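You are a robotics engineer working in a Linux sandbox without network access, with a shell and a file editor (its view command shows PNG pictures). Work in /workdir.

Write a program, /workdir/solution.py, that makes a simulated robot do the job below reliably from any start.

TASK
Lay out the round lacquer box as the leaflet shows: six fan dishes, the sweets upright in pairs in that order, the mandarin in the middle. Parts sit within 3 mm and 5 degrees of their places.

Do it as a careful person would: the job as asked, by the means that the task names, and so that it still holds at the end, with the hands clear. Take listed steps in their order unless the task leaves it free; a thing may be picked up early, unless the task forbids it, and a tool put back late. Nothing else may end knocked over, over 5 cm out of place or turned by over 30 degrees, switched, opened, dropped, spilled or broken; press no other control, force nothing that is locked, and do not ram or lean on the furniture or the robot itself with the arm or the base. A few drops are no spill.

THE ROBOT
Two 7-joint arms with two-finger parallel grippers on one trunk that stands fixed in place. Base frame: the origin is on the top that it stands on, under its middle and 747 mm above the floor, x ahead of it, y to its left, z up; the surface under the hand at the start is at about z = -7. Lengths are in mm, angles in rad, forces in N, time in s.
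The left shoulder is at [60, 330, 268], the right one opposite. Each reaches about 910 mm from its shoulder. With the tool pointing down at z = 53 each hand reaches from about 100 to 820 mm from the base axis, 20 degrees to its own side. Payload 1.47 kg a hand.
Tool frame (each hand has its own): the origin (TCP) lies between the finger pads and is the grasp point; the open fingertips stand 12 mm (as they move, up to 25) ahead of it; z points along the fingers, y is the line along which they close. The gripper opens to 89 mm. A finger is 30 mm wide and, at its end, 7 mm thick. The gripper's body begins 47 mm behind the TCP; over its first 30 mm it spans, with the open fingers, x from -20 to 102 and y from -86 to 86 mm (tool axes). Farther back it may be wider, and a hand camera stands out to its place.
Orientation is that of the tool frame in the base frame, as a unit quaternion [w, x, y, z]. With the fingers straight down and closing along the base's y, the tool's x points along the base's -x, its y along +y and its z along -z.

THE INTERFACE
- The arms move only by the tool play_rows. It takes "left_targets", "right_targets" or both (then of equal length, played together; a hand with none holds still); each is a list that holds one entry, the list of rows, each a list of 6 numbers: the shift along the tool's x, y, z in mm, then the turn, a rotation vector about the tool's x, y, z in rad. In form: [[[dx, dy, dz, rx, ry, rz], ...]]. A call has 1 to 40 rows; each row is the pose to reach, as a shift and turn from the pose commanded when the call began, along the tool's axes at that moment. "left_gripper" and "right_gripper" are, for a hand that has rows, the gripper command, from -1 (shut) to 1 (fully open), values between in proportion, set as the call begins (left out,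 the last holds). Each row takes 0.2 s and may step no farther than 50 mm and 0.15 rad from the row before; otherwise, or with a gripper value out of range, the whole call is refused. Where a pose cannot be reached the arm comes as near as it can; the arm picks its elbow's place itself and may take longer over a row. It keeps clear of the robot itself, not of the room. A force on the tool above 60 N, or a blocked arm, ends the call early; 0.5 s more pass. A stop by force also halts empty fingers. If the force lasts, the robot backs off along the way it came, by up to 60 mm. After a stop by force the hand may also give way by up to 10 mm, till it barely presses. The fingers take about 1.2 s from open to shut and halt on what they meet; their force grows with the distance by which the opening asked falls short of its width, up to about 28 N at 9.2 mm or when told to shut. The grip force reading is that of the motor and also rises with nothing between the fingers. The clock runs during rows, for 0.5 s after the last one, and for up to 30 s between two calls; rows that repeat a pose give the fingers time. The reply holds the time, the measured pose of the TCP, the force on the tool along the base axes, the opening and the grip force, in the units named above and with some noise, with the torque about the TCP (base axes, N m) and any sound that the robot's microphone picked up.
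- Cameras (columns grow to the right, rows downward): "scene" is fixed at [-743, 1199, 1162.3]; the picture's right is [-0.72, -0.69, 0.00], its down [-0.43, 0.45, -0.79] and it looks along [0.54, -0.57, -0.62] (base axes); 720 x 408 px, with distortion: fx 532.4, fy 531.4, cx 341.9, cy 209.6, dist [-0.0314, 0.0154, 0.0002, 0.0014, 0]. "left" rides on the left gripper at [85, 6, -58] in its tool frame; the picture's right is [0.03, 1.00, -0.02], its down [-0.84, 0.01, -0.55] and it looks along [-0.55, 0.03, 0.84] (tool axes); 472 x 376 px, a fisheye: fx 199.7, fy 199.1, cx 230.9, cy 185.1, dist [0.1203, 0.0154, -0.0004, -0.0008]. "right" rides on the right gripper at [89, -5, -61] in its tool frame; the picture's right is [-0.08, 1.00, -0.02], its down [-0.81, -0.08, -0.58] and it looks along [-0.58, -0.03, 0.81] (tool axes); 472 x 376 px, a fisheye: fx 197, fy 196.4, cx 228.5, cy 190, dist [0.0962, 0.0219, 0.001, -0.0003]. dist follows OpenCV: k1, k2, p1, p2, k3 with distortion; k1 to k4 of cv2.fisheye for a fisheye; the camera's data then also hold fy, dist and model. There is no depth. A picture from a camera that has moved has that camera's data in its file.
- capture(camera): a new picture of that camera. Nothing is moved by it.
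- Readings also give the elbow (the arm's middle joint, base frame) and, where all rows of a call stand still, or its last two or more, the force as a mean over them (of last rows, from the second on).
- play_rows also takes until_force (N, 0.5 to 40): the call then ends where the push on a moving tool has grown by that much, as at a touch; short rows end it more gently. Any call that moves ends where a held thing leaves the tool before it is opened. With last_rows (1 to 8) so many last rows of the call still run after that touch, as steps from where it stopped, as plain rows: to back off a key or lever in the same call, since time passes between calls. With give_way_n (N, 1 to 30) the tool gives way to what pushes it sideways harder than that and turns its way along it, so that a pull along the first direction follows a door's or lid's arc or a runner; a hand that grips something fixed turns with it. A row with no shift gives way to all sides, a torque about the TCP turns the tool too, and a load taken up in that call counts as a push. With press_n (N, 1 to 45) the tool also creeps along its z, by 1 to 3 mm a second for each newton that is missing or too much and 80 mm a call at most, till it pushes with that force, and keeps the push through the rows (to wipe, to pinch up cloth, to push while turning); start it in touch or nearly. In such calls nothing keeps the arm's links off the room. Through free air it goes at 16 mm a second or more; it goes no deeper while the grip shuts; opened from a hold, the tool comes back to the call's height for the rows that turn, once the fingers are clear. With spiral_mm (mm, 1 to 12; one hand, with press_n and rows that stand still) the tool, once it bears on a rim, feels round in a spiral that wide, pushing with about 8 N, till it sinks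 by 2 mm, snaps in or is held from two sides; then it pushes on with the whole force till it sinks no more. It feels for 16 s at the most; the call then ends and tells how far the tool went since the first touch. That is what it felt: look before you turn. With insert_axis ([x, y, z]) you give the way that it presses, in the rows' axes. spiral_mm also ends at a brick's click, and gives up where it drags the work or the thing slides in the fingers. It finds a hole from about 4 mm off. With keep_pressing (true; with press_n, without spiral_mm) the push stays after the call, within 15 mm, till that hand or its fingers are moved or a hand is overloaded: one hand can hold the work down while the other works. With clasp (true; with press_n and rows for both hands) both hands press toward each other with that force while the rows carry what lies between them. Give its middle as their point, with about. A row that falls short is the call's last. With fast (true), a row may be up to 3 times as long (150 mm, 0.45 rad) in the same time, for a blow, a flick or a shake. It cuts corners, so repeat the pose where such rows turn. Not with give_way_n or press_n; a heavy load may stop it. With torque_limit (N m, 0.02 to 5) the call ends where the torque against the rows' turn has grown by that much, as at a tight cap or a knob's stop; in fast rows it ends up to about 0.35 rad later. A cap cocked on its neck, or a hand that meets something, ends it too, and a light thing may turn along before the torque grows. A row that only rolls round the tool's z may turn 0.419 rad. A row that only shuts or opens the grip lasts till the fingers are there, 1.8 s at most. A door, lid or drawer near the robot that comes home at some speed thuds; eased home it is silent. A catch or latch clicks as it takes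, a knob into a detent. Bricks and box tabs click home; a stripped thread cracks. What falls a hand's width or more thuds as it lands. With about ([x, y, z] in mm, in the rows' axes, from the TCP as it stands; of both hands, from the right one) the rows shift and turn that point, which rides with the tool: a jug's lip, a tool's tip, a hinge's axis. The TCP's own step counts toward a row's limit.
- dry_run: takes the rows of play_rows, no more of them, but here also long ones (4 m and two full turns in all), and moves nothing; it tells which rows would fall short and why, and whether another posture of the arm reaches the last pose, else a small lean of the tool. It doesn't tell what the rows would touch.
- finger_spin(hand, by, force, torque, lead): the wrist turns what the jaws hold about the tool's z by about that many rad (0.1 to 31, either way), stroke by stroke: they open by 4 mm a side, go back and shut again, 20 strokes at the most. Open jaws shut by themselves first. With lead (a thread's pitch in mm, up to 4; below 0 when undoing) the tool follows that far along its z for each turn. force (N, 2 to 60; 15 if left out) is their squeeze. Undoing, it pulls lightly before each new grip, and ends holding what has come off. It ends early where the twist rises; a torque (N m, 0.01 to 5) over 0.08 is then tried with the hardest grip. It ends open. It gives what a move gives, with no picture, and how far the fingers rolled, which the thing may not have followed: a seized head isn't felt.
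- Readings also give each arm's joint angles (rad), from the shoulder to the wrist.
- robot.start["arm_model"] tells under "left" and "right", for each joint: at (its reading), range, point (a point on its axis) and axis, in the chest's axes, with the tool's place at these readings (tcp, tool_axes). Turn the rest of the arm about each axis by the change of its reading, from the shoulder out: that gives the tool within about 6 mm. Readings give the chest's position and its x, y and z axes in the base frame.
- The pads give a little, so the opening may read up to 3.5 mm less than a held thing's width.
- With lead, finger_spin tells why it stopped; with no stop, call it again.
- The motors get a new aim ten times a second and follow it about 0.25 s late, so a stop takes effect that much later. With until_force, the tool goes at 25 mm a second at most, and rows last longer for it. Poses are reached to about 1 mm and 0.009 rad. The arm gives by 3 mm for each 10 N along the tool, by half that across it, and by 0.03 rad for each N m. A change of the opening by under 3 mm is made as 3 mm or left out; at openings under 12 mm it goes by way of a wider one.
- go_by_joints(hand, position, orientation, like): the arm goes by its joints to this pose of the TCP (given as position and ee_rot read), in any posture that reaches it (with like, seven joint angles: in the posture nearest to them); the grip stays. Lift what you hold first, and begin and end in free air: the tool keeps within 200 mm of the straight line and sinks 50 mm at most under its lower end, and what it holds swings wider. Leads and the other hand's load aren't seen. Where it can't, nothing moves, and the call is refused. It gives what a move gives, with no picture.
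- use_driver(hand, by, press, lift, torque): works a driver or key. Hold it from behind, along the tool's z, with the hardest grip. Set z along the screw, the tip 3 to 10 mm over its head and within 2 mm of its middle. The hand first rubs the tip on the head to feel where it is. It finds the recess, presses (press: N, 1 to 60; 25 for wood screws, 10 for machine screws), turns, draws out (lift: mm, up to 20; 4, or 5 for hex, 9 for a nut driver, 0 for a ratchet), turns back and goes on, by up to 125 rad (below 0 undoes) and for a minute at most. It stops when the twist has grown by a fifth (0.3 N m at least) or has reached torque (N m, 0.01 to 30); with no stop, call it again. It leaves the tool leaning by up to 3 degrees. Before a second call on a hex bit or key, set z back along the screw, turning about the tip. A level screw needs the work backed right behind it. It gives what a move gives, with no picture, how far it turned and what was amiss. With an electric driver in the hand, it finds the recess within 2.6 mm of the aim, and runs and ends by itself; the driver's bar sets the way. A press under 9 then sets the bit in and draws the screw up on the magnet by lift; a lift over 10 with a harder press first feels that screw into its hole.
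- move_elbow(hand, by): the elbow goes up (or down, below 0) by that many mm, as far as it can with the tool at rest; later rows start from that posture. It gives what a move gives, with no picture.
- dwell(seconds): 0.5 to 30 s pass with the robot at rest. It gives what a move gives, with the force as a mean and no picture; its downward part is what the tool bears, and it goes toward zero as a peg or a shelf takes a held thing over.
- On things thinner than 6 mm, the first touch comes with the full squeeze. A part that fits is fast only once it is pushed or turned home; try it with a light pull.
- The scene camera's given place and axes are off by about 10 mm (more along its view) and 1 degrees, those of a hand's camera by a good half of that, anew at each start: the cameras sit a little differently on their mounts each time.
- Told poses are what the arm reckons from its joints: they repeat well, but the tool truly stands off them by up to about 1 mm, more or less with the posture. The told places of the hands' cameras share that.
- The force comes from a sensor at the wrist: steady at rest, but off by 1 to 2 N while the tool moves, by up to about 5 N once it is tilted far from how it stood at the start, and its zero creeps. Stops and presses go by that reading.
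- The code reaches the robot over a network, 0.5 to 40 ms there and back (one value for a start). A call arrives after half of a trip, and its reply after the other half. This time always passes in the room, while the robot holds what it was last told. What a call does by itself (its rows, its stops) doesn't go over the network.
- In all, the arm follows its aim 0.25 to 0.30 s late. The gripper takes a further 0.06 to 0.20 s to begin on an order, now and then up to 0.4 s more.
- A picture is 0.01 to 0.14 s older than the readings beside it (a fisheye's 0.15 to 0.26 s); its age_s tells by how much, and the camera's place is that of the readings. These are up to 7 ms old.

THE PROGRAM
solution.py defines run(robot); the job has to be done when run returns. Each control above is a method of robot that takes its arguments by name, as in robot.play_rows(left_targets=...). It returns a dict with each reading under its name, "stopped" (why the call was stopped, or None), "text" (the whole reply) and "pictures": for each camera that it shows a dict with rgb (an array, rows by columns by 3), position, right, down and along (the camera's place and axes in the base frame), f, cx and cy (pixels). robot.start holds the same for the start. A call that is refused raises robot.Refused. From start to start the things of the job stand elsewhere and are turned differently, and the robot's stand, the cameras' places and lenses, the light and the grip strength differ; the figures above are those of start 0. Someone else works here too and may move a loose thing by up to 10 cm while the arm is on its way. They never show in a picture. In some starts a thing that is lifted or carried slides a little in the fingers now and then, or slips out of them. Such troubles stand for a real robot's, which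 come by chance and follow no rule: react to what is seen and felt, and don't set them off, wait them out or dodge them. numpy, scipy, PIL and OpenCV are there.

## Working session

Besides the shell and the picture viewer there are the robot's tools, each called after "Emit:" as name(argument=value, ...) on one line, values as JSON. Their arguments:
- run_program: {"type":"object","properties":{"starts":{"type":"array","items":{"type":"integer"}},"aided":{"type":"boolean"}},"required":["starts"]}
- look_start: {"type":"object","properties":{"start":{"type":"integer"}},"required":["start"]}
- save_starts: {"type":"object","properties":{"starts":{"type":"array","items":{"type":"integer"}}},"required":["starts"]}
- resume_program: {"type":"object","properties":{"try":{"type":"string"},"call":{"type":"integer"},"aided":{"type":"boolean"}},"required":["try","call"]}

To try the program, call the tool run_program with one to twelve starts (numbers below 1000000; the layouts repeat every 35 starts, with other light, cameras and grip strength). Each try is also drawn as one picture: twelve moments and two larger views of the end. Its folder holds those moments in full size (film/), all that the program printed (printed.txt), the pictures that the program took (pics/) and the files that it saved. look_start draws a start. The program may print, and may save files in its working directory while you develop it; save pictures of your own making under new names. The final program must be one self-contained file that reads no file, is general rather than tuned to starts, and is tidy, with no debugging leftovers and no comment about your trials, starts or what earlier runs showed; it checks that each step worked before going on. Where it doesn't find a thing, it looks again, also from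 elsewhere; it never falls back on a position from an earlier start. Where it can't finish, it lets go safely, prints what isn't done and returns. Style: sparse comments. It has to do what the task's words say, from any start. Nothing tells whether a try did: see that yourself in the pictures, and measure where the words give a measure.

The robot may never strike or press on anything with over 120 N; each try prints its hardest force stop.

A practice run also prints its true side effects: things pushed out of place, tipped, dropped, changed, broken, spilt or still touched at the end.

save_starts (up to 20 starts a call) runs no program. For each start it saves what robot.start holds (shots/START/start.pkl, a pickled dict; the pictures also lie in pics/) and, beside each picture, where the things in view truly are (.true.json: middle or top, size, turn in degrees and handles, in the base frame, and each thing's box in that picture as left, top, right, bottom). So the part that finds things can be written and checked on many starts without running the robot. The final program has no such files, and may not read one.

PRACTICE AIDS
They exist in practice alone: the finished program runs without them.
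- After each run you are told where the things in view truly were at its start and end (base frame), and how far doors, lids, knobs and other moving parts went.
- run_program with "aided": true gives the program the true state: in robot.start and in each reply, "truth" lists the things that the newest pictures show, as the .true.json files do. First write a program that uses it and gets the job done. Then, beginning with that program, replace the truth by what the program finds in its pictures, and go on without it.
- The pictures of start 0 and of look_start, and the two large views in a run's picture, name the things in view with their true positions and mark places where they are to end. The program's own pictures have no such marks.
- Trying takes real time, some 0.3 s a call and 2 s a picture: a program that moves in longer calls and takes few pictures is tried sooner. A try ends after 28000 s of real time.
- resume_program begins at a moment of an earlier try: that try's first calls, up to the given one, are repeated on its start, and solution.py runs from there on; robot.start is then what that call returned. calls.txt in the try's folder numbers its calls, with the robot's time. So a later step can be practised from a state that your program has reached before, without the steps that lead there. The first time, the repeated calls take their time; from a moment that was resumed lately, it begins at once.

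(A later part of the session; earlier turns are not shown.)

```bash
cd /workdir && wc -l src/*.py dev/*.py && cat src/a_*.py src/b_*.py src/c_*.py
```

```text
   244 src/a_shapes.py
    88 src/b_view.py
   166 src/c_fit.py
   220 src/d_find.py
   153 src/e_hand.py
   122 src/f_scene.py
   227 src/g_plan.py
   381 src/h_job.py
    45 dev/base0.py
    30 dev/cam.py
    53 dev/collect1.py
    22 dev/core0.py
    36 dev/dump.py
    76 dev/exp2.py
    25 dev/kin0.py
    19 dev/load.py
    13 dev/mont.py
    68 dev/off.py
    84 dev/rec.py
    30 dev/replay.py
    15 dev/stats.py
    21 dev/view.py
  2138 total
"""Lay out the lacquer box: six fan dishes, the sweets in pairs, the mandarin in the middle.

Lengths are in mm. Heights count from the table top, which each hand finds by touch.
A pose is (x, y, z, roll, tilt): roll is the tool's yaw against the line from the arm's base,
tilt leans the tool about the line on which the fingers close, camera side up.
"""
import re
from contextlib import suppress
from dataclasses import dataclass, replace
from functools import cached_property
from itertools import product

import cv2
import numpy as np
from scipy import ndimage, optimize
from scipy.spatial.transform import Rotation

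# Sizes for a box of radius 120; they are all scaled by the box as measured.
BOX_RADIUS, BOX_FLOOR, BOX_HEIGHT, DIVIDER_HEIGHT = 120.0, 8.0, 19.0, 16.0
RING_BEAD, RIM_BEAD, BEAD_HEIGHT = 47.7, 117.8, 19.7
DISH_INNER, DISH_OUTER, DISH_SIDE, DISH_WALL = 52.8, 111.5, 2.6, 3.8
DISH_MIDDLE, DISH_HEIGHT, DISH_FLOOR = 82.15, 22.3, 4.0
TRAY_FLOOR, TRAY_HEIGHT = 4.5, 13.0

# From the leaflet: one pair to a dish, anticlockwise from the dish on the right.
SWEETS = ("sesame ball", "green tea ball", "cocoa cookie", "rose coconut ball", "almond cookie", "taro swirl puff")
PAIR_RADIUS, PAIR_ANGLE = 85.0, np.radians(13)
PLACES = {"dish": [(cell,) for cell in range(6)],
          **{kind: [(cell, -1), (cell, 1)] for cell, kind in enumerate(SWEETS)},
          "mandarin": [()]}

# Against white: log(red / green), log(blue / green), log(green), and how far each may stray.
COLOURS = {
    "sesame ball": ((0.20, -0.72, -0.25), (0.08, 0.22, 0.35)),
    "green tea ball": ((-0.25, -0.58, -0.27), (0.08, 0.22, 0.35)),
    "cocoa cookie": ((0.55, -0.68, -1.25), (0.11, 0.35, 0.40)),
    "rose coconut ball": ((0.41, 0.16, -0.39), (0.10, 0.11, 0.35)),
    "almond cookie": ((0.05, -0.15, -0.03), (0.04, 0.06, 0.30)),
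    "taro swirl puff": ((0.27, 0.56, -0.71), (0.09, 0.13, 0.35)),
    "mandarin": ((0.50, -1.25, -0.15), (0.13, 0.45, 0.40)),
}

SIXTH = np.pi / 3
UP = np.array([0.0, 0.0, 1.0])


class Trouble(Exception):
    """A step did not work out."""


def unit(angle):
    angle = np.asarray(angle, float)
    return np.stack([np.cos(angle), np.sin(angle), np.zeros_like(angle)], -1)


def turned(points, angle):
    x, y, z = np.moveaxis(np.asarray(points, float), -1, 0)
    c, s = np.cos(angle), np.sin(angle)
    return np.stack(np.broadcast_arrays(c * x - s * y, s * x + c * y, z), -1)


def bearing(offset):
    return np.arctan2(offset[..., 1], offset[..., 0])


def span(offset):
    return np.hypot(offset[..., 0], offset[..., 1])


def wrapped(angle, period=2 * np.pi):
    return (angle + period / 2) % period - period / 2


def excess(value):
    return np.maximum(value, 0)


def normalised(vectors):
    return vectors / (np.linalg.norm(vectors, axis=-1, keepdims=True) + 1e-12)


def lattice(*axes):
    return np.stack(np.meshgrid(*axes, indexing="ij"), -1).astype(float)


CIRCLE = unit(np.linspace(0, 2 * np.pi, 72, endpoint=False))


@dataclass(frozen=True)
class Round:
    """Looks like a cylinder about the height `waist`, its edges rounded by `fillet`; is `width` wide in the grip."""
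    radius: float
    height: float
    waist: float
    fillet: float
    width: float
    grip_height: float
    squeeze: float


BALL = Round(16.0, 27.3, 11.3, 16.0, 30.0, 11.0, 6.5)
COOKIE = Round(15.3, 16.4, 8.2, 2.5, 32.0, 13.5, 7.0)
MANDARIN = Round(26.5, 47.0, 23.5, 23.5, 53.0, 22.0, 4.0)


def dish_distance(points):
    """Signed level distance from a dish's outer faces, for unscaled points in its own frame."""
    x, y = points[..., 0] + DISH_MIDDLE, np.abs(points[..., 1])
    radius = np.hypot(x, y)
    side = y * np.cos(SIXTH / 2) - x * np.sin(SIXTH / 2) + DISH_SIDE
    return np.maximum(np.maximum(radius - DISH_OUTER, DISH_INNER - radius), side)


def dish_rim():
    """Points along the middle of the top of a dish's walls, with their outward normals."""
    half = DISH_WALL / 2
    points, normals = [], []
    for radius, sign, count in ((DISH_OUTER - half, 1, 31), (DISH_INNER + half, -1, 14)):
        end = SIXTH / 2 - (DISH_SIDE + half + 3) / radius
        out = unit(np.linspace(-end, end, count))
        points.append(radius * out)
        normals.append(sign * out)
    for sign in (1, -1):
        out = unit(sign * (SIXTH / 2 + np.pi / 2))
        along = np.linspace(DISH_INNER + 5, DISH_OUTER - 5, 19)[:, None]
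        points.append(along * unit(sign * SIXTH / 2) - (DISH_SIDE + half) * out)
        normals.append(np.tile(out, (19, 1)))
    return np.concatenate(points) + [-DISH_MIDDLE, 0, DISH_HEIGHT], np.concatenate(normals)


RIM_POINTS, RIM_NORMALS = dish_rim()


@dataclass(eq=False)
class Thing:
    """A part of the set. `at` is the middle of its foot; a dish's `yaw` points at its long wall."""
    kind: str
    at: np.ndarray
    scale: float
    yaw: float = 0.0
    place: tuple = None
    belief: float = 1.0
    extent = 65.0

    @property
    def shape(self):
        return MANDARIN if self.kind == "mandarin" else COOKIE if "cookie" in self.kind else BALL

    def distance(self, points):
        local = turned(points - self.at, -self.yaw) / self.scale
        z = local[..., 2]
        if self.kind == "dish":
            level = dish_distance(local)
            cavity = np.minimum(-level - DISH_WALL, z - DISH_FLOOR)
            gap = np.maximum(np.maximum(level, z - DISH_HEIGHT), cavity)
        else:
            shape = self.shape
            gap = np.hypot(excess(span(local) - shape.radius + shape.fillet),
                           excess(z - shape.height + shape.fillet)) - shape.fillet
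        return self.scale * np.maximum(gap, -z)


@dataclass(eq=False)
class Box:
    """`at` is the middle of its foot; `yaw` points at the place of the first dish."""
    at: np.ndarray
    yaw: float
    scale: float
    extent = 130.0

    def place(self, key):
        """The part that belongs at a place: (cell,) is a dish, (cell, side) a sweet, () the mandarin."""
        if not key:
            return Thing("mandarin", self.at + self.scale * BOX_FLOOR * UP, self.scale, 0.0, key)
        yaw = self.yaw + key[0] * SIXTH
        if len(key) == 1:
            at = DISH_MIDDLE * unit(yaw) + BOX_FLOOR * UP
            return Thing("dish", self.at + self.scale * at, self.scale, yaw, key)
        yaw += key[1] * PAIR_ANGLE
        at = PAIR_RADIUS * unit(yaw) + (BOX_FLOOR + DISH_FLOOR) * UP
        return Thing(SWEETS[key[0]], self.at + self.scale * at, self.scale, yaw, key)

    def distance(self, points):
        local = (points - self.at) / self.scale
        walls = np.minimum(np.abs(span(local) - RING_BEAD), np.abs(span(local) - RIM_BEAD + 1)) - 3.3
        return self.scale * np.maximum(walls, local[..., 2] - BOX_HEIGHT)


@dataclass(eq=False)
class Tray:
    at: np.ndarray
    yaw: float
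    scale: float
    half_size: np.ndarray
    extent = 200.0

    def level_gap(self, points):
        return (np.abs(turned(points - self.at, -self.yaw)[..., :2]) - self.half_size).max(-1)

    def distance(self, points):
        return np.maximum(np.abs(self.level_gap(points) + 3.5) - 3.5, points[..., 2] - TRAY_HEIGHT * self.scale)


def nearest_gap(bodies, points, cap=30.0):
    gap = np.full(points.shape[:-1], cap)
    for body in bodies:
        near = span(points - body.at) < cap + body.extent
        gap[near] = np.minimum(gap[near], body.distance(points[near]))
    return gap


def stand_gap(points, side=0):
    """Distance from the arms' columns and foot plates, the mast, and the shoulder of the arm not on `side`."""
    x, y, z = np.moveaxis(points, -1, 0)
    column = np.hypot(x - 60, np.abs(y) - 330) - 62 - (y * side < 0) * np.clip(z - 130, 0, 48)
    plate = np.maximum(np.maximum(np.abs(x - 55) - 87, np.abs(np.abs(y) - 330) - 65), z - 10)
    return np.minimum(np.minimum(column, plate), np.hypot(x, y) - 52)


def tip_ahead(opening):
    """How far the fingertips stand ahead of the TCP; the fingers swing on 55 mm links."""
    return np.sqrt(55.0 ** 2 - (opening / 2 - 8.95) ** 2) - 30.0


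def gripper_parts(opening):
    """The gripper as convex clouds of points in the tool frame: both fingers, their links, the body."""
    tip, half = tip_ahead(opening), opening / 2
    pad = lattice(np.linspace(-15, 15, 9), [half, half + 6.8], tip - np.array([0, 3, 6, 9, 13, 18, 25, 40]))
    rib = lattice([-9, 0, 9], [half + 12], tip - np.array([12, 20, 30, 40]))
    joint = lattice([-17, 17], [half - 2, half + 22], [tip - 40])
    knuckle = lattice([-17, 17], [15, 62], [-65, -80])
    body = lattice([-20, 22], np.linspace(-55, 55, 7), [-47, -77])
    finger, link = (np.concatenate([a.reshape(-1, 3), b.reshape(-1, 3)]) for a, b in ((pad, rib), (joint, knuckle)))
    return [finger, finger * [1, -1, 1], link, link * [1, -1, 1], body.reshape(-1, 3)]


def hand_bulk(opening):
    """Points on all of the hand but its fingers, with the camera and the wrist."""
    knuckles = lattice([-20, 20], np.array([-1, 1]) * (62 + 0.27 * opening), [-47, -77])
    camera = lattice([45, 68, 102], [-25, 0, 25], [-47, -75])
    wrist = 52 * CIRCLE[::6] + np.array([-95, -150, -210, -270])[:, None, None] * UP
    return np.concatenate([part.reshape(-1, 3) for part in gripper_parts(opening)[2:] + [knuckles, camera, wrist]])


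def camera_place(picture):
    u, _, v = np.linalg.svd(np.array([picture["right"], picture["down"], picture["along"]], float).T)
    return np.array(picture["position"], float), u @ v


def chroma_of(rgb):
    """log(red / green), log(blue / green) and log(green) at each pixel."""
    level = np.log(cv2.GaussianBlur(rgb, (0, 0), 0.8) + 10)
    return np.dstack([level[..., 0] - level[..., 1], level[..., 2] - level[..., 1], level[..., 1]])


class View:
    """A picture from a hand's fisheye camera, with the camera's place corrected for its mount."""

    def __init__(self, picture, hand):
        self.hand, self.opening = hand, hand.opening
        self.rgb = picture["rgb"].astype(np.float32)
        self.focal = np.array([picture["f"], picture["fy"]])
        self.centre = np.array([picture["cx"], picture["cy"]])
        self.lens = np.r_[np.asarray(picture["dist"], float)[::-1], 1]
        self.told = camera_place(picture)
        self.correct(hand.mount_error)

    def correct(self, error):
        position, axes = self.told[0] - self.hand.table * UP, self.told[1]
        self.tool_axes = axes @ self.hand.mount[1].T
        self.tool = position - self.tool_axes @ self.hand.mount[0]
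        self.position = position + axes @ error[:3]
        self.axes = axes @ Rotation.from_rotvec(error[3:]).as_matrix()
        self.__dict__.pop("unhidden", None)

    def pixels(self, points):
        local = (points - self.position) @ self.axes
        across = span(local) + 1e-9
        angle = np.minimum(np.arctan2(across, local[..., 2]), 1.7)
        stretch = angle * np.polyval(self.lens, angle ** 2) / across
        return local[..., :2] * stretch[..., None] * self.focal + self.centre

    def sample(self, image, points):
        pixels = self.pixels(points).astype(np.float32)
        flat = np.resize(pixels, (pixels.size // 2048 + 1, 1024, 2))
        values = cv2.remap(image, flat, None, cv2.INTER_LINEAR).reshape(-1, *image.shape[2:])
        return values[:pixels.size // 2].reshape(pixels.shape[:-1] + image.shape[2:])

    def sees(self, points, past=()):
        """Whether points are in the picture, hidden neither by the gripper nor by the bodies `past`."""
        between_fingers = (np.abs((points - self.tool) @ self.tool_axes) < [60, self.opening / 2 - 0.5, 60]).all(-1)
        seen = (self.sample(self.unhidden, points) > 0.99) | between_fingers & (self.opening > 15)
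        if past:
            sight = points[:, None] + np.arange(3.0, 90, 3)[:, None] * normalised(self.position - points)[:, None]
            seen &= nearest_gap(past, sight, cap=2.0).min(1) > 0.8
        return seen

    def steepness(self, points):
        """Cosine of the angle between the vertical and the line of sight."""
        return normalised(self.position - points)[..., 2]

    def worth(self, at):
        """How good the view is of a small thing at this place."""
        return self.sees(at + 20 * CIRCLE[::6]).mean() * (self.steepness(at) / np.linalg.norm(self.position - at) * 300) ** 2

    @cached_property
    def unhidden(self):
        hidden = np.ones(self.rgb.shape[:2], np.uint8)
        cv2.circle(hidden, np.round(self.centre).astype(int), 228, 0, -1)
        for part in gripper_parts(self.opening):
            pixels = self.pixels(self.tool + part @ self.tool_axes.T)
            cv2.fillConvexPoly(hidden, cv2.convexHull(np.round(pixels).astype(np.int32)), 1)
        return 1 - cv2.dilate(hidden, np.ones((5, 5), np.uint8), borderValue=1).astype(np.float32)

    @cached_property
    def chroma(self):
        return chroma_of(self.rgb)

    @cached_property
    def plain_chroma(self):
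        """The chroma without light specks, such as seeds and sprinkles."""
        return chroma_of(cv2.morphologyEx(self.rgb, cv2.MORPH_OPEN, cv2.getStructuringElement(cv2.MORPH_ELLIPSE, (5, 5))))

    def colour(self, points):
        """The chroma at points, against that of the table's wood, which takes out the camera's cast."""
        return self.sample(self.chroma, points) - np.r_[self.hand.wood, 0].astype(np.float32)


def best_views(views, at, count=2):
    return sorted(views, key=lambda view: -view.worth(at))[:count]


STEP = 0.25
GOLD, BROWN, CREAM = np.array([[0.0, 1.0, -0.6], [-0.3, 1.0, -1.0], [0.8, 0.7, -0.9]])
DIVIDER_RADII = np.linspace(58, 106, 10)


def profiles(view, image, points, normals, length):
    """The image along each normal."""
    steps = np.arange(-round(length / STEP), round(length / STEP) + 1) * STEP
    line = points[:, None] + steps[:, None] * normals[:, None]
    return ndimage.gaussian_filter1d(view.sample(image, line), 1.5, axis=1)


def peaks(response):
    index = response[:, 1:-1].argmax(1) + 1
    before, top, after = (response[np.arange(len(response)), index + k] for k in (-1, 0, 1))
    shift = np.clip((before - after) / (2 * np.minimum(before + after - 2 * top, -1e-6)), -1, 1)
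    return (index + shift - response.shape[1] // 2) * STEP, np.where(top >= np.maximum(before, after), top, 0)


def line_tracer(tints, flank=3.0):
    """Finds where a thin line crosses each normal that is stronger in its tint than both its sides."""
    def trace(view, points, normals, reach):
        colours = profiles(view, view.rgb, points, normals, reach + flank)
        level, k = (colours * np.reshape(tints, (-1, 1, 3))).sum(2), round(flank / STEP)
        left, middle, right = level[:, :-2 * k], level[:, k:-k], level[:, 2 * k:]
        shift, strength = peaks(middle - (left + right) / 4 - np.maximum(left, right) / 2)
        return shift, True, strength > 3
    return trace


def trace_edge(view, points, normals, reach, flank=2.5):
    """Finds where round a closed outline a thing's own colour has given way to that of its background."""
    colours = profiles(view, view.plain_chroma, points, normals, reach + flank)
    seen = view.sees(points + np.linspace(-1, 1, 5)[:, None, None] * (reach + flank) * normals).all(0)
    k, weights = round(flank / STEP), seen[:, None, None] + 1e-6
    colours, weights = (ndimage.gaussian_filter1d(a, 2, axis=0, mode="wrap") for a in (colours * weights, weights))
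    colours = colours / weights * [1, 1, 0.2]
    colours -= colours[:, -k:].mean(1, keepdims=True)
    change = colours[:, :k].mean(1, keepdims=True)
    own = (colours * change).sum(2) / ((change ** 2).sum(2) + 1e-9)
    return np.clip((own - 0.35) / 0.3, -0.5, 0.5).sum(1) * STEP, seen, np.linalg.norm(change[:, 0], axis=1) > 0.03


def fit_outline(views, outline, trace, start, spread, reaches, past=()):
    """Fit `outline(values, view)` to what `trace` finds across it, in ever narrower bands.

    Returns the values and the share of the points in view that agree with them.
    """
    values, spread = np.array(start, float), np.array(spread, float)
    for reach in reaches:
        marks, in_view = [], 0
        for view in views:
            points, normals, tangents = outline(values, view)
            shift, seen, found = trace(view, points, normals, reach)
            seen = seen & view.sees(points, past)
            planes = normalised(np.cross(points + shift[:, None] * normals - view.position, tangents))
            marks.append((seen & found, planes[seen & found] @ view.axes))
            in_view += seen.sum()

        def misses(trial):
            parts = []
            for view, (used, planes) in zip(views, marks):
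                rays = normalised(outline(trial, view)[0][used] - view.position) @ view.axes
                parts.append(view.focal[0] * (rays * planes).sum(1))
            return np.concatenate(parts + [0.5 * (trial - start) / spread])

        result = optimize.least_squares(misses, values, loss="cauchy", f_scale=0.25 * reach, x_scale=spread,
                                        ftol=1e-5, max_nfev=25)
        values = result.x
    pixel = np.mean([np.linalg.norm(outline(values, view)[0].mean(0) - view.position) / view.focal[0] for view in views])
    agree = np.abs(result.fun[:-len(values)]) < max(1.0, 0.8 / pixel)
    return values, agree.sum() / max(in_view, len(points) / 4)


def box_lines(box, dishes=()):
    """The beads, dividers and dish rims of the box, unscaled in its own frame: points, normals, tints."""
    lines = [(radius * CIRCLE + BEAD_HEIGHT * UP, CIRCLE, GOLD) for radius in (RING_BEAD, RIM_BEAD)]
    filled = [dish.place[0] for dish in dishes]
    for cell in range(6):
        if cell not in filled and (cell + 1) % 6 not in filled:
            out = np.tile(unit((cell + 0.5) * SIXTH), (len(DIVIDER_RADII), 1))
            lines.append((DIVIDER_RADII[:, None] * out + (BOX_FLOOR + DIVIDER_HEIGHT) / 2 * UP, np.cross(UP, out), BROWN))
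    for dish in dishes:
        at, yaw = turned(dish.at - box.at, -box.yaw) / box.scale, dish.yaw - box.yaw
        lines.append((at + turned(RIM_POINTS[::2], yaw), turned(RIM_NORMALS[::2], yaw), CREAM))
    return [np.concatenate([np.broadcast_to(line[k], line[0].shape) for line in lines]) for k in range(3)]


def posed_lines(points, normals, at, yaw, scale):
    normals = turned(normals, yaw)
    return at + scale * turned(points, yaw), normals, np.cross(UP, normals)


def box_yaw(views, box, dishes=()):
    """The turn, within a sixth, at which the box's lines stand out most."""
    points, normals, tints = box_lines(box, dishes)
    yaws, votes = box.yaw + np.radians(np.arange(-30, 30, 1.5)), []
    for yaw in yaws:
        line, across, _ = posed_lines(points, normals, box.at, yaw, box.scale)
        votes.append(0)
        for view in views:
            left, middle, right = ((view.sample(view.rgb, line + k * across) * tints).sum(1) for k in (-4, 0, 4))
            votes[-1] += (np.clip(middle - np.maximum(left, right), 0, 15) * view.sees(line)).sum()
    return yaws[np.argmax(votes)]


def fit_mount(views, error, box, height_spread, reaches):
    """Fit the error of the camera's mount together with the empty box, seen with the wrist rolled."""
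    points, normals, tints = box_lines(box)

    def outline(values, view):
        view.correct(values[:6])
        return posed_lines(points, normals, values[6:9], *values[9:])

    start = np.r_[error, box.at, box.yaw, box.scale]
    spread = np.r_[[6.0] * 3, [0.01] * 3, 10, 10, height_spread, 0.1, 0.05]
    values, share = fit_outline(views, outline, line_tracer(tints), start, spread, reaches)
    for view in views:
        view.correct(values[:6])
    return values[:6], Box(values[6:9], *values[9:]), share


def fit_box(views, box, dishes, past, reaches=(3, 2)):
    points, normals, tints = box_lines(box, dishes)

    def outline(values, view):
        return posed_lines(points, normals, values[:3], values[3], box.scale)

    values, share = fit_outline(views, outline, line_tracer(tints), np.r_[box.at, box.yaw], [3, 3, 0.3, 0.02], reaches, past)
    return Box(values[:3], values[3], box.scale), share


def fit_dish(views, dish, past=(), reaches=(6, 3.5, 2.5), height_spread=0.02):
    """The dish as fitted to the bright top of its walls."""
    def outline(values, view):
        return posed_lines(RIM_POINTS, RIM_NORMALS, values[:3], values[3], dish.scale)

    start, spread = np.r_[dish.at, dish.yaw], [8, 8, height_spread, 0.15]
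    values, share = fit_outline(views, outline, line_tracer(CREAM), start, spread, reaches, past)
    return replace(dish, at=values[:3], yaw=values[3]), share


def silhouette(thing, view):
    """The outline of a round thing as a view sees it, relative to the thing's foot."""
    shape = thing.shape
    towards = view.position - thing.at - thing.scale * shape.waist * UP
    lean = thing.scale * shape.radius / np.linalg.norm(towards)
    across = normalised(np.cross(towards, view.axes[:, 1]))
    ring = CIRCLE[:, :2] @ [across, normalised(np.cross(towards, across))]
    normals = np.sqrt(1 - lean ** 2) * ring + lean * normalised(towards)
    points = shape.fillet * normals + (shape.radius - shape.fillet) * normalised(normals * [1, 1, 0])
    points[:, 2] += shape.waist + (shape.height - shape.waist - shape.fillet) * np.sign(normals[:, 2])
    return thing.scale * points, normals, np.cross(towards, normals)


def fit_round(views, thing, past=(), reaches=(5, 3, 2.5), spread=(8, 8, 0.02)):
    shapes = {view: silhouette(thing, view) for view in views}

    def outline(values, view):
        points, normals, tangents = shapes[view]
        return values[:3] + points + values[3] * normals, normals, tangents

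    values, share = fit_outline(views, outline, trace_edge, np.r_[thing.at, 0], np.r_[spread, 0.3], reaches, past)
    return replace(thing, at=values[:3]), share
```

```bash
cd /workdir && cat src/d_*.py src/e_*.py
```

```text
CELL = 4.0
TABLE_LOW, TABLE_HIGH = np.array([-100.0, -1100.0]), np.array([800.0, 900.0])


def level_grid(height, low=TABLE_LOW, high=TABLE_HIGH, step=CELL):
    return lattice(np.arange(low[0], high[0], step), np.arange(low[1], high[1], step), [height])[:, :, 0]


def on_map(table_map, points):
    cells = np.moveaxis((points[..., :2] - TABLE_LOW) / CELL, -1, 0)
    return ndimage.map_coordinates(table_map, cells.reshape(2, -1), order=1).reshape(cells.shape[1:])


def blur(image, sigma):
    return cv2.GaussianBlur(image.astype(np.float32), (0, 0), sigma)


def patch(reach):
    steps = np.arange(-reach, reach + 1)
    return lattice(steps, steps, [0])[:, :, 0]


def mean_over(image, weights):
    return cv2.filter2D(image.astype(np.float32), -1, (weights / weights.sum()).astype(np.float32))


def summits(score, apart, least):
    """The cells at which a score peaks, best first."""
    tops = cv2.dilate(score, (span(patch(apart)) <= apart).astype(np.uint8))
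    return sorted(map(tuple, np.argwhere((score == tops) & (score > least))), key=lambda cell: -score[cell])


def find_box(views, scale=1.0):
    """Where the table shows a red rim with a red middle, or None."""
    grid = level_grid(0.7 * BOX_HEIGHT)
    red = weight = 0
    for view in views:
        trust = view.sees(grid) * view.steepness(grid) ** 6
        red, weight = red + trust * (view.sample(view.chroma, grid)[..., 0] > 0.7), weight + trust
    red, radius = red / (weight + 0.003), span(patch(40)) * CELL / scale
    score = mean_over(red, radius < 42) + mean_over(red, abs(radius - 113) < 5) - 2 * mean_over(red, abs(radius - 135) < 9)
    cells = summits(score, 30, 0.6)
    return grid[cells[0]] * [1, 1, 0] if cells else None


def wood_chroma(views, box):
    around = box.at + np.array([140, 160, 180, 200])[:, None, None] * box.scale * CIRCLE
    seen = np.concatenate([view.sample(view.chroma, around)[view.sees(around)] for view in views])[:, :2]
    stray = span(seen - np.median(seen, 0))
    return np.median(seen[stray <= np.median(stray)], 0)


def unlike_wood(difference):
    """Wood in the shade is darker and more yellow, which counts for little."""
    paler, pinker, lighter = np.moveaxis(turned(difference, -2.05), -1, 0)
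    return np.hypot(np.maximum(paler, -paler / 3), pinker) + 0.2 * excess(lighter - 0.1) + excess(-0.6 - lighter)


def against_wood(view, grid):
    """The picture laid flat: its colour less that of the wood nearby, and how far to trust it."""
    trust = view.sees(grid) * excess(view.steepness(grid)) ** 6
    colour = view.colour(grid)
    coarse = blur(colour, 1)[::2, ::2]
    wood = coarse * [0, 0, 1]
    for _ in range(10):
        bare = ndimage.binary_erosion((trust[::2, ::2] > 0.002) & (unlike_wood(coarse - wood) < 0.065))[..., None]
        wood = blur(coarse * bare, 10) / (blur(bare, 10)[..., None] + [0.002, 0.002, 1e-5])
        wood = (blur(coarse * bare, 3) + 0.03 * wood) / (blur(bare, 3)[..., None] + 0.03)
    return colour - cv2.resize(wood, colour.shape[1::-1]), trust


def wood_seen(views, grid):
    """Where each view shows wood, and where they do on the whole."""
    differences, trusts = zip(*(against_wood(view, grid) for view in views))
    woods = unlike_wood(np.array(differences)) < 0.11
    return woods, ((woods * trusts).sum(0) + 6e-5) / (sum(trusts) + 1e-4)


def largest_patch(mask):
    patches, _ = ndimage.label(ndimage.binary_opening(mask, span(patch(2)) <= 2))
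    return patches == np.bincount(patches[patches > 0], minlength=2).argmax()


def find_tray(views, box):
    """The largest patch near the box that has wood along four square sides, or None."""
    grid = level_grid(TRAY_HEIGHT * box.scale)
    wood = wood_seen(views, grid)[1]
    wood[(span(grid - box.at) < BOX_RADIUS * box.scale + 4) | (stand_gap(grid * [1, 1, 0]) < 6)] = 0.6
    depth = CELL * ndimage.distance_transform_edt(~largest_patch(wood > 0.5))
    steps, best = np.arange(40.0, 230), (1.6, None)
    for cell in summits(blur(depth, 5) * (depth < 135) * (span(grid - box.at) < 550), 25, 55):
        for yaw in np.radians(np.arange(-45, 45, 0.75)):
            lines = turned(lattice(steps, np.arange(-72, 73, 6), [0])[:, :, 0], yaw + np.pi / 2 * np.arange(4)[:, None, None])
            shares = on_map(wood, grid[cell] + lines).mean(2)
            edges = shares[:, 6:] - np.maximum.accumulate(shares, 1)[:, :-6]
            if edges.max(1).sum() > best[0] and edges.max(1).min() > 0.15:
                ahead, behind = steps[edges.argmax(1) + 3].reshape(2, 2)
                at = grid[cell] * [1, 1, 0] + turned(np.r_[ahead - behind, 0] / 2, yaw)
                best = edges.max(1).sum(), Tray(at, yaw, box.scale, (ahead + behind) / 2)
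    return best[1]


def height_limit(ground):
    """How high things can be that hide the table: wide ones are boards that lean back, the others are small."""
    row = np.arange(len(ground))[:, None]
    front, back = np.maximum.accumulate(ground * row), np.logical_or.accumulate(ground[::-1])[::-1]
    hidden = ~ground & (front > 0)
    board = ndimage.binary_dilation(ndimage.binary_opening(hidden, np.ones((1, 50))), iterations=12, mask=hidden)
    radius = CELL * ndimage.maximum_filter(ndimage.distance_transform_edt(hidden & back), 13)
    return np.where(board, 12 + 1.9 * CELL * (row - front), np.clip(4.5 * radius - 10, 0, 115) * hidden)


class Room:
    """Distances from whatever else stands about. Space is free where a view sees table or set through it."""
    STEP, TOP = 8.0, 296.0

    def __init__(self, views, covered):
        table = level_grid(0)
        (woods, wood), covered = wood_seen(views, table), covered(table, 12)
        ground = largest_patch((wood > 0.5) | covered)
        grid = level_grid(0, step=self.STEP)[:, :, None] + np.arange(0, self.TOP, self.STEP)[:, None] * UP
        taken = grid[..., 2] < on_map(height_limit(ground), grid)
        for view, wood in zip(views, woods):
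            bare = (wood & ground | covered) & view.sees(table)
            behind = view.position + (grid - view.position) * view.position[2] / (view.position[2] - grid[..., 2:])
            taken &= on_map(bare.astype(np.float32), behind) < 0.8
        self.field = self.STEP * (ndimage.distance_transform_edt(~taken) - ndimage.distance_transform_edt(taken))

    def gap(self, points):
        cells = (points - np.r_[TABLE_LOW, 0]).reshape(-1, 3).T / self.STEP
        gap = ndimage.map_coordinates(self.field, cells, order=1, mode="nearest").reshape(points.shape[:-1])
        return np.maximum(gap, points[..., 2] - self.TOP)


def find_dishes(views, scale, covered, wanted):
    """Fan-shaped white patches with wood or known things all round them, where `wanted` holds; best first."""
    grid = level_grid(0.6 * DISH_HEIGHT * scale)
    colours, trusts = map(np.array, zip(*(against_wood(view, grid) for view in views)))
    whites = np.clip((colours[..., 1] - colours[..., 0]) / 0.16, 0, 1) * (colours[..., 0] < 0.1)
    maps = np.array([np.where(colours[..., 2] > -0.45, whites, 0.2), np.clip(unlike_wood(colours) / 0.1 - 0.3, 0, 1)])
    white, other = ((maps * trusts ** 1.5).sum(1) + 1e-4) / ((trusts ** 1.5).sum(0) + 3e-4) * ~covered(grid)
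    yaws, scores = np.radians(np.arange(0, 360, 6)), []
    for yaw in yaws:
        distance = dish_distance(turned(patch(24) * CELL / scale, -yaw))
        scores.append(mean_over(white, np.clip(-distance - 1, 0, 4)) - mean_over(other, np.clip(distance, 0, 4) * excess(26 - distance)))
    scores, dishes = np.dstack(scores), []
    for cell in summits(scores.max(2) * wanted(grid), 12, 0.4)[:8]:
        near = tuple(slice(max(index - 5, 0), index + 6) for index in cell)
        by_yaw, fits = scores[near].max((0, 1)), []
        for k in np.flatnonzero((by_yaw == ndimage.maximum_filter(by_yaw, 7, mode="wrap")) & (by_yaw > by_yaw.max() - 0.1)):
            guess = Thing("dish", grid[near].reshape(-1, 3)[scores[near][..., k].argmax()] * [1, 1, 0], scale, yaws[k])
            dish, share = fit_dish(best_views(views, guess.at), guess, reaches=(9, 6, 4, 3))
            fits.append(replace(dish if share > 0.3 else guess, belief=by_yaw[k] + 0.3 * share))
        dishes.append(max(fits, key=lambda dish: dish.belief))
    return sorted(dishes, key=lambda dish: -dish.belief)


def round_spots(views, shape, scale, low, high, wanted):
    """Places at which something of this shape's size stands out all round, best first."""
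    grid = level_grid(scale * (shape.waist + 2), low, high, scale * shape.radius / 6)
    total = weight = 0
    for view in views:
        flat = blur(view.colour(grid) * [1, 1, 0.5], 1)
        sides = []
        for out in CIRCLE[::6, :2]:
            inner, outer = (np.roll(flat, np.round(k * out).astype(int), (0, 1)) for k in (3.6, 8))
            sides.append(np.linalg.norm(inner - outer, axis=-1))
        trust = ndimage.minimum_filter(view.sees(grid), 11) * view.steepness(grid) ** 6
        total, weight = total + trust * np.sort(sides, 0)[1:5].mean(0), weight + trust
    score = blur(total / (weight + 0.01), 1) * wanted(grid).astype(np.float32)
    return [grid[cell] * [1, 1, 0] for cell in summits(score, 9, 0.035)[:40]]


def colours_of(views, thing):
    """The colour of a round thing and that of its background."""
    own, behind, weights = [], [], []
    for view in views:
        points, normals, _ = silhouette(thing, view)
        middle = thing.at + points.mean(0)
        inside = middle + np.array([0.2, 0.45, 0.65])[:, None, None] * (points - points.mean(0))
        inside, around = inside[view.sees(inside)], thing.at + points + 7 * normals
        around = view.colour(around[view.sees(around)]) if view.sees(around).sum() > 5 else None
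        if len(inside) > 40 and around is not None:
            own.append(view.colour(inside).mean(0))
            behind.append(np.median(around[around[:, 2] >= np.median(around[:, 2])], 0))
            weights.append(view.worth(middle) + 1e-6)
    if not weights:
        return np.full((2, 3), 9.0)
    return np.average([own, behind], 1, weights)


def colour_misfit(views, thing, white):
    """How far, in tolerances, a thing's colour is from that of its kind."""
    own, behind = colours_of(views, thing)
    reference = behind if span(behind[:2] - white) < 0.1 else np.r_[white, behind[2] + 0.15]
    mean, stray = COLOURS[thing.kind]
    return np.linalg.norm((own - reference - mean) / stray)


def find_rounds(views, kinds, scale, around, reach, floor, wanted):
    """For each spot that may be one of these kinds: the thing of each kind as it fits there."""
    shapes = {Thing(kind, around, scale).shape: kind for kind in kinds}
    found = []
    for spot in round_spots(views, next(iter(shapes)), scale, around[:2] - reach, around[:2] + reach, wanted):
        fits = {shape: fit_round(best_views(views, spot), Thing(kind, spot + floor(spot) * UP, scale))
                for shape, kind in shapes.items()}
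        if max(share for _, share in fits.values()) > 0.68:
            fits = [fits[Thing(kind, spot, scale).shape] for kind in kinds]
            found.append([replace(thing, kind=kind, belief=share) for kind, (thing, share) in zip(kinds, fits)])
    return found


def name_rounds(views, found, white):
    """Share the kinds out among the spots, by colour and outline."""
    if not found:
        return []
    costs = np.array([[colour_misfit(best_views(views, thing.at), thing, white) + 4 * (1 - thing.belief)
                       for thing in fits] for fits in found])
    pairs = zip(*optimize.linear_sum_assignment(np.minimum(costs, 5)))
    return [found[spot][kind] for spot, kind in pairs if costs[spot, kind] < 5]


SHOULDER = np.array([60.0, 330.0, 268.0])
FULLY_OPEN = 88.7
HIGH = 330.0


def tool_axes(yaw, tilt):
    yaw, tilt = np.broadcast_arrays(yaw, tilt)
    out, c, s = unit(yaw), np.cos(tilt)[..., None], np.sin(tilt)[..., None]
    return np.stack([s * UP - c * out, np.cross(UP, out), -s * out - c * UP], -1)


def raised(poses, by):
    return poses + np.asarray(by, float)[..., None] * [0, 0, 1, 0, 0]


def at_height(poses, height):
    return raised(poses, height - poses[..., 2])


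class Hand:
    """One arm. Rows count from the pose last commanded, so that pose is tracked as `aim`."""

    def __init__(self, robot, name):
        self.robot, self.name = robot, name
        self.side = 1 if name == "left" else -1
        self.base = SHOULDER * [1, self.side, 0]
        self.table, self.wood, self.mount_error = -5.0, np.zeros(2), np.zeros(6)
        self.read(robot.start)
        self.aim, self.aim_axes = self.position, self.axes
        position, axes = camera_place(robot.start["pictures"][name])
        self.mount = self.axes.T @ (position - self.position), self.axes.T @ axes
        self.rest = self.overhead(1.1, 400)

    def read(self, reply):
        self.position, self.force, self.joints, turn = (
            np.array(reply[f"{self.name}_{key}"], float) for key in ("position", "force", "joint angles", "ee_rot"))
        self.axes = Rotation.from_quat(np.roll(turn, -1)).as_matrix()
        self.opening = reply[f"{self.name}_width"]
        self.grips = reply[f"{self.name}_finger_force"] > 0.6 and self.opening > 1.5
        return reply["stopped"]

    @property
    def pose(self):
        wrist = np.pi + self.side * self.joints[6]
        roll = wrist + wrapped(bearing(self.aim_axes[:, 1]) - np.pi / 2 - bearing(self.aim - self.base) - wrist)
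        return np.r_[self.aim - self.table * UP, roll, np.arctan2(self.aim_axes[2, 0], -self.aim_axes[2, 2])]

    def yaw(self, poses):
        return bearing(poses[..., :3] - self.base) + poses[..., 3]

    def frame(self, poses):
        return tool_axes(self.yaw(poses), poses[..., 4])

    def carried(self, poses, points):
        """Where points of the tool frame are at each pose."""
        return poses[..., None, :3] + points @ np.swapaxes(self.frame(poses), -1, -2)

    def poses(self, places, yaws, tilt):
        rolls = (yaws - bearing(places - self.base)) % (2 * np.pi)
        return np.concatenate([places, np.stack(np.broadcast_arrays(rolls, tilt), -1)], -1)

    def to_polar(self, poses):
        offset = poses[..., :3] - self.base
        return np.concatenate([np.stack([span(offset), bearing(offset)], -1), poses[..., 2:]], -1)

    def from_polar(self, polar):
        return np.concatenate([(self.base + polar[..., :1] * unit(polar[..., 1]))[..., :2], polar[..., 2:]], -1)

    def overhead(self, outward, radius):
        return self.from_polar(np.array([radius, self.side * outward, HIGH, np.pi, 0.25]))

    def between(self, start, end, shares):
        """Poses on the way from start to end, which bends round the arm's base."""
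        start, end = self.to_polar(start)[..., None, :], self.to_polar(end)[..., None, :]
        return self.from_polar(start + np.reshape(shares, (-1, 1)) * (end - start))

    def effort(self, start, end, step=45.0):
        """How many rows the way takes at full speed."""
        start, end = self.to_polar(start), self.to_polar(end)
        out, round_, up, roll, tilt = np.moveaxis(end - start, -1, 0)
        length = np.sqrt(out ** 2 + (round_ * np.maximum(start[..., 0], end[..., 0])) ** 2 + up ** 2)
        return np.maximum(length / step, np.hypot(round_ + roll, tilt) / 0.13)

    def strain(self, poses):
        """A cost that grows as the arm folds up, stretches out or runs out of roll."""
        wrist = poses[..., :3] - 247 * self.frame(poses)[..., 2] - self.base - SHOULDER * UP
        return ((excess(215 - span(wrist)) / 20) ** 2 + (excess(np.linalg.norm(wrist, axis=-1) - 675) / 20) ** 2
                + (excess(np.abs(poses[..., 3] - np.pi) - 2.85) / 0.07) ** 2)

    def targets(self, poses):
        shifts = (poses[:, :3] + self.table * UP - self.aim) @ self.aim_axes
        turns = Rotation.from_matrix(self.aim_axes.T @ self.frame(poses)).as_rotvec()
        return {f"{self.name}_targets": [np.c_[shifts, turns].tolist()]}

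    def out_of_reach(self, path):
        """The first pose on a path that the arm would not reach, or None."""
        legs = [(a, b, self.effort(a, b)) for a, b in zip([self.pose] + path, path) if self.effort(a, b) > 0.01]
        stride = max(4.0, sum(effort for _, _, effort in legs) / (40 - len(legs)))
        poses = [self.between(a, b, np.linspace(0, 1, int(effort / stride) + 2)[1:]) for a, b, effort in legs]
        poses = np.concatenate(poses or [[self.pose]])
        short = re.search(r"fall short: row (\d+)", self.robot.dry_run(**self.targets(poses))["text"])
        return poses[int(short[1]) - 1] if short else None

    def move(self, goal, step=45.0, **guard):
        """Ease over to a pose. Returns why the arm did not get there, or None."""
        effort = self.effort(self.pose, goal, step)
        if effort > 22:
            return self.move(self.between(self.pose, goal, 0.5)[0], step, **guard) or self.move(goal, step, **guard)
        rows = np.arange(int(effort) + 3) + 0.5
        speeds = np.minimum(2, np.minimum(rows, rows[::-1]))
        poses = self.between(self.pose, goal, np.r_[np.cumsum(speeds) / speeds.sum(), 1])
        reply = self.robot.play_rows(**self.targets(poses), **guard)
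        stopped = self.read(reply)
        self.aim, self.aim_axes = goal[:3] + self.table * UP, self.frame(goal)
        miss, twist = self.position - self.aim, Rotation.from_matrix(self.aim_axes.T @ self.axes).as_rotvec()
        if not stopped and np.linalg.norm(np.r_[miss, 100 * twist]) > (2.5 if "out of reach" in reply["text"] else 12):
            stopped = "the arm fell short"
        trust = 1.0 if stopped else 0.4 if step <= 15 else 0.15
        self.aim, self.aim_axes = self.aim + trust * miss, self.aim_axes @ Rotation.from_rotvec(trust * twist).as_matrix()
        return stopped

    def follow(self, path, step=45.0):
        for start, goal in zip([self.pose] + path, path):
            stopped = self.effort(start, goal, 15.0) > 0.02 and self.move(goal, step)
            if stopped:
                raise Trouble(stopped)

    def lower(self, goal, step, force=3.0):
        """Feel the way straight down to a pose. Returns how far above it the hand was stopped twice."""
        touch = np.inf
        while self.move(goal, step, until_force=force):
            self.aim, self.aim_axes = np.r_[goal[:2], self.position[2]], self.frame(goal)
            if touch - self.position[2] < 1:
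                break
            touch = self.position[2]
        return self.position[2] - self.table - goal[2]

    def open_to(self, opening):
        command = float(np.clip(2 * opening / FULLY_OPEN - 1, -1, 1))
        self.read(self.robot.play_rows(**{f"{self.name}_targets": [[[0.0] * 6] * 2], f"{self.name}_gripper": command}))

    def straighten(self):
        """Bring the elbow back over the line from the shoulder to the hand."""
        pose = self.to_polar(self.pose)
        like = [-self.side * pose[1], -0.4, 0.0, 2.2, 0.0, 1.2, self.side * (pose[3] - np.pi)]
        turn = np.roll(Rotation.from_matrix(self.aim_axes).as_quat(), 1)
        self.read(self.robot.go_by_joints(hand=self.name, position=self.aim.tolist(), orientation=turn.tolist(),
                                          like=np.array(like).tolist()))

    def look(self):
        return View(self.robot.capture(camera=self.name)["pictures"][self.name], self)
```

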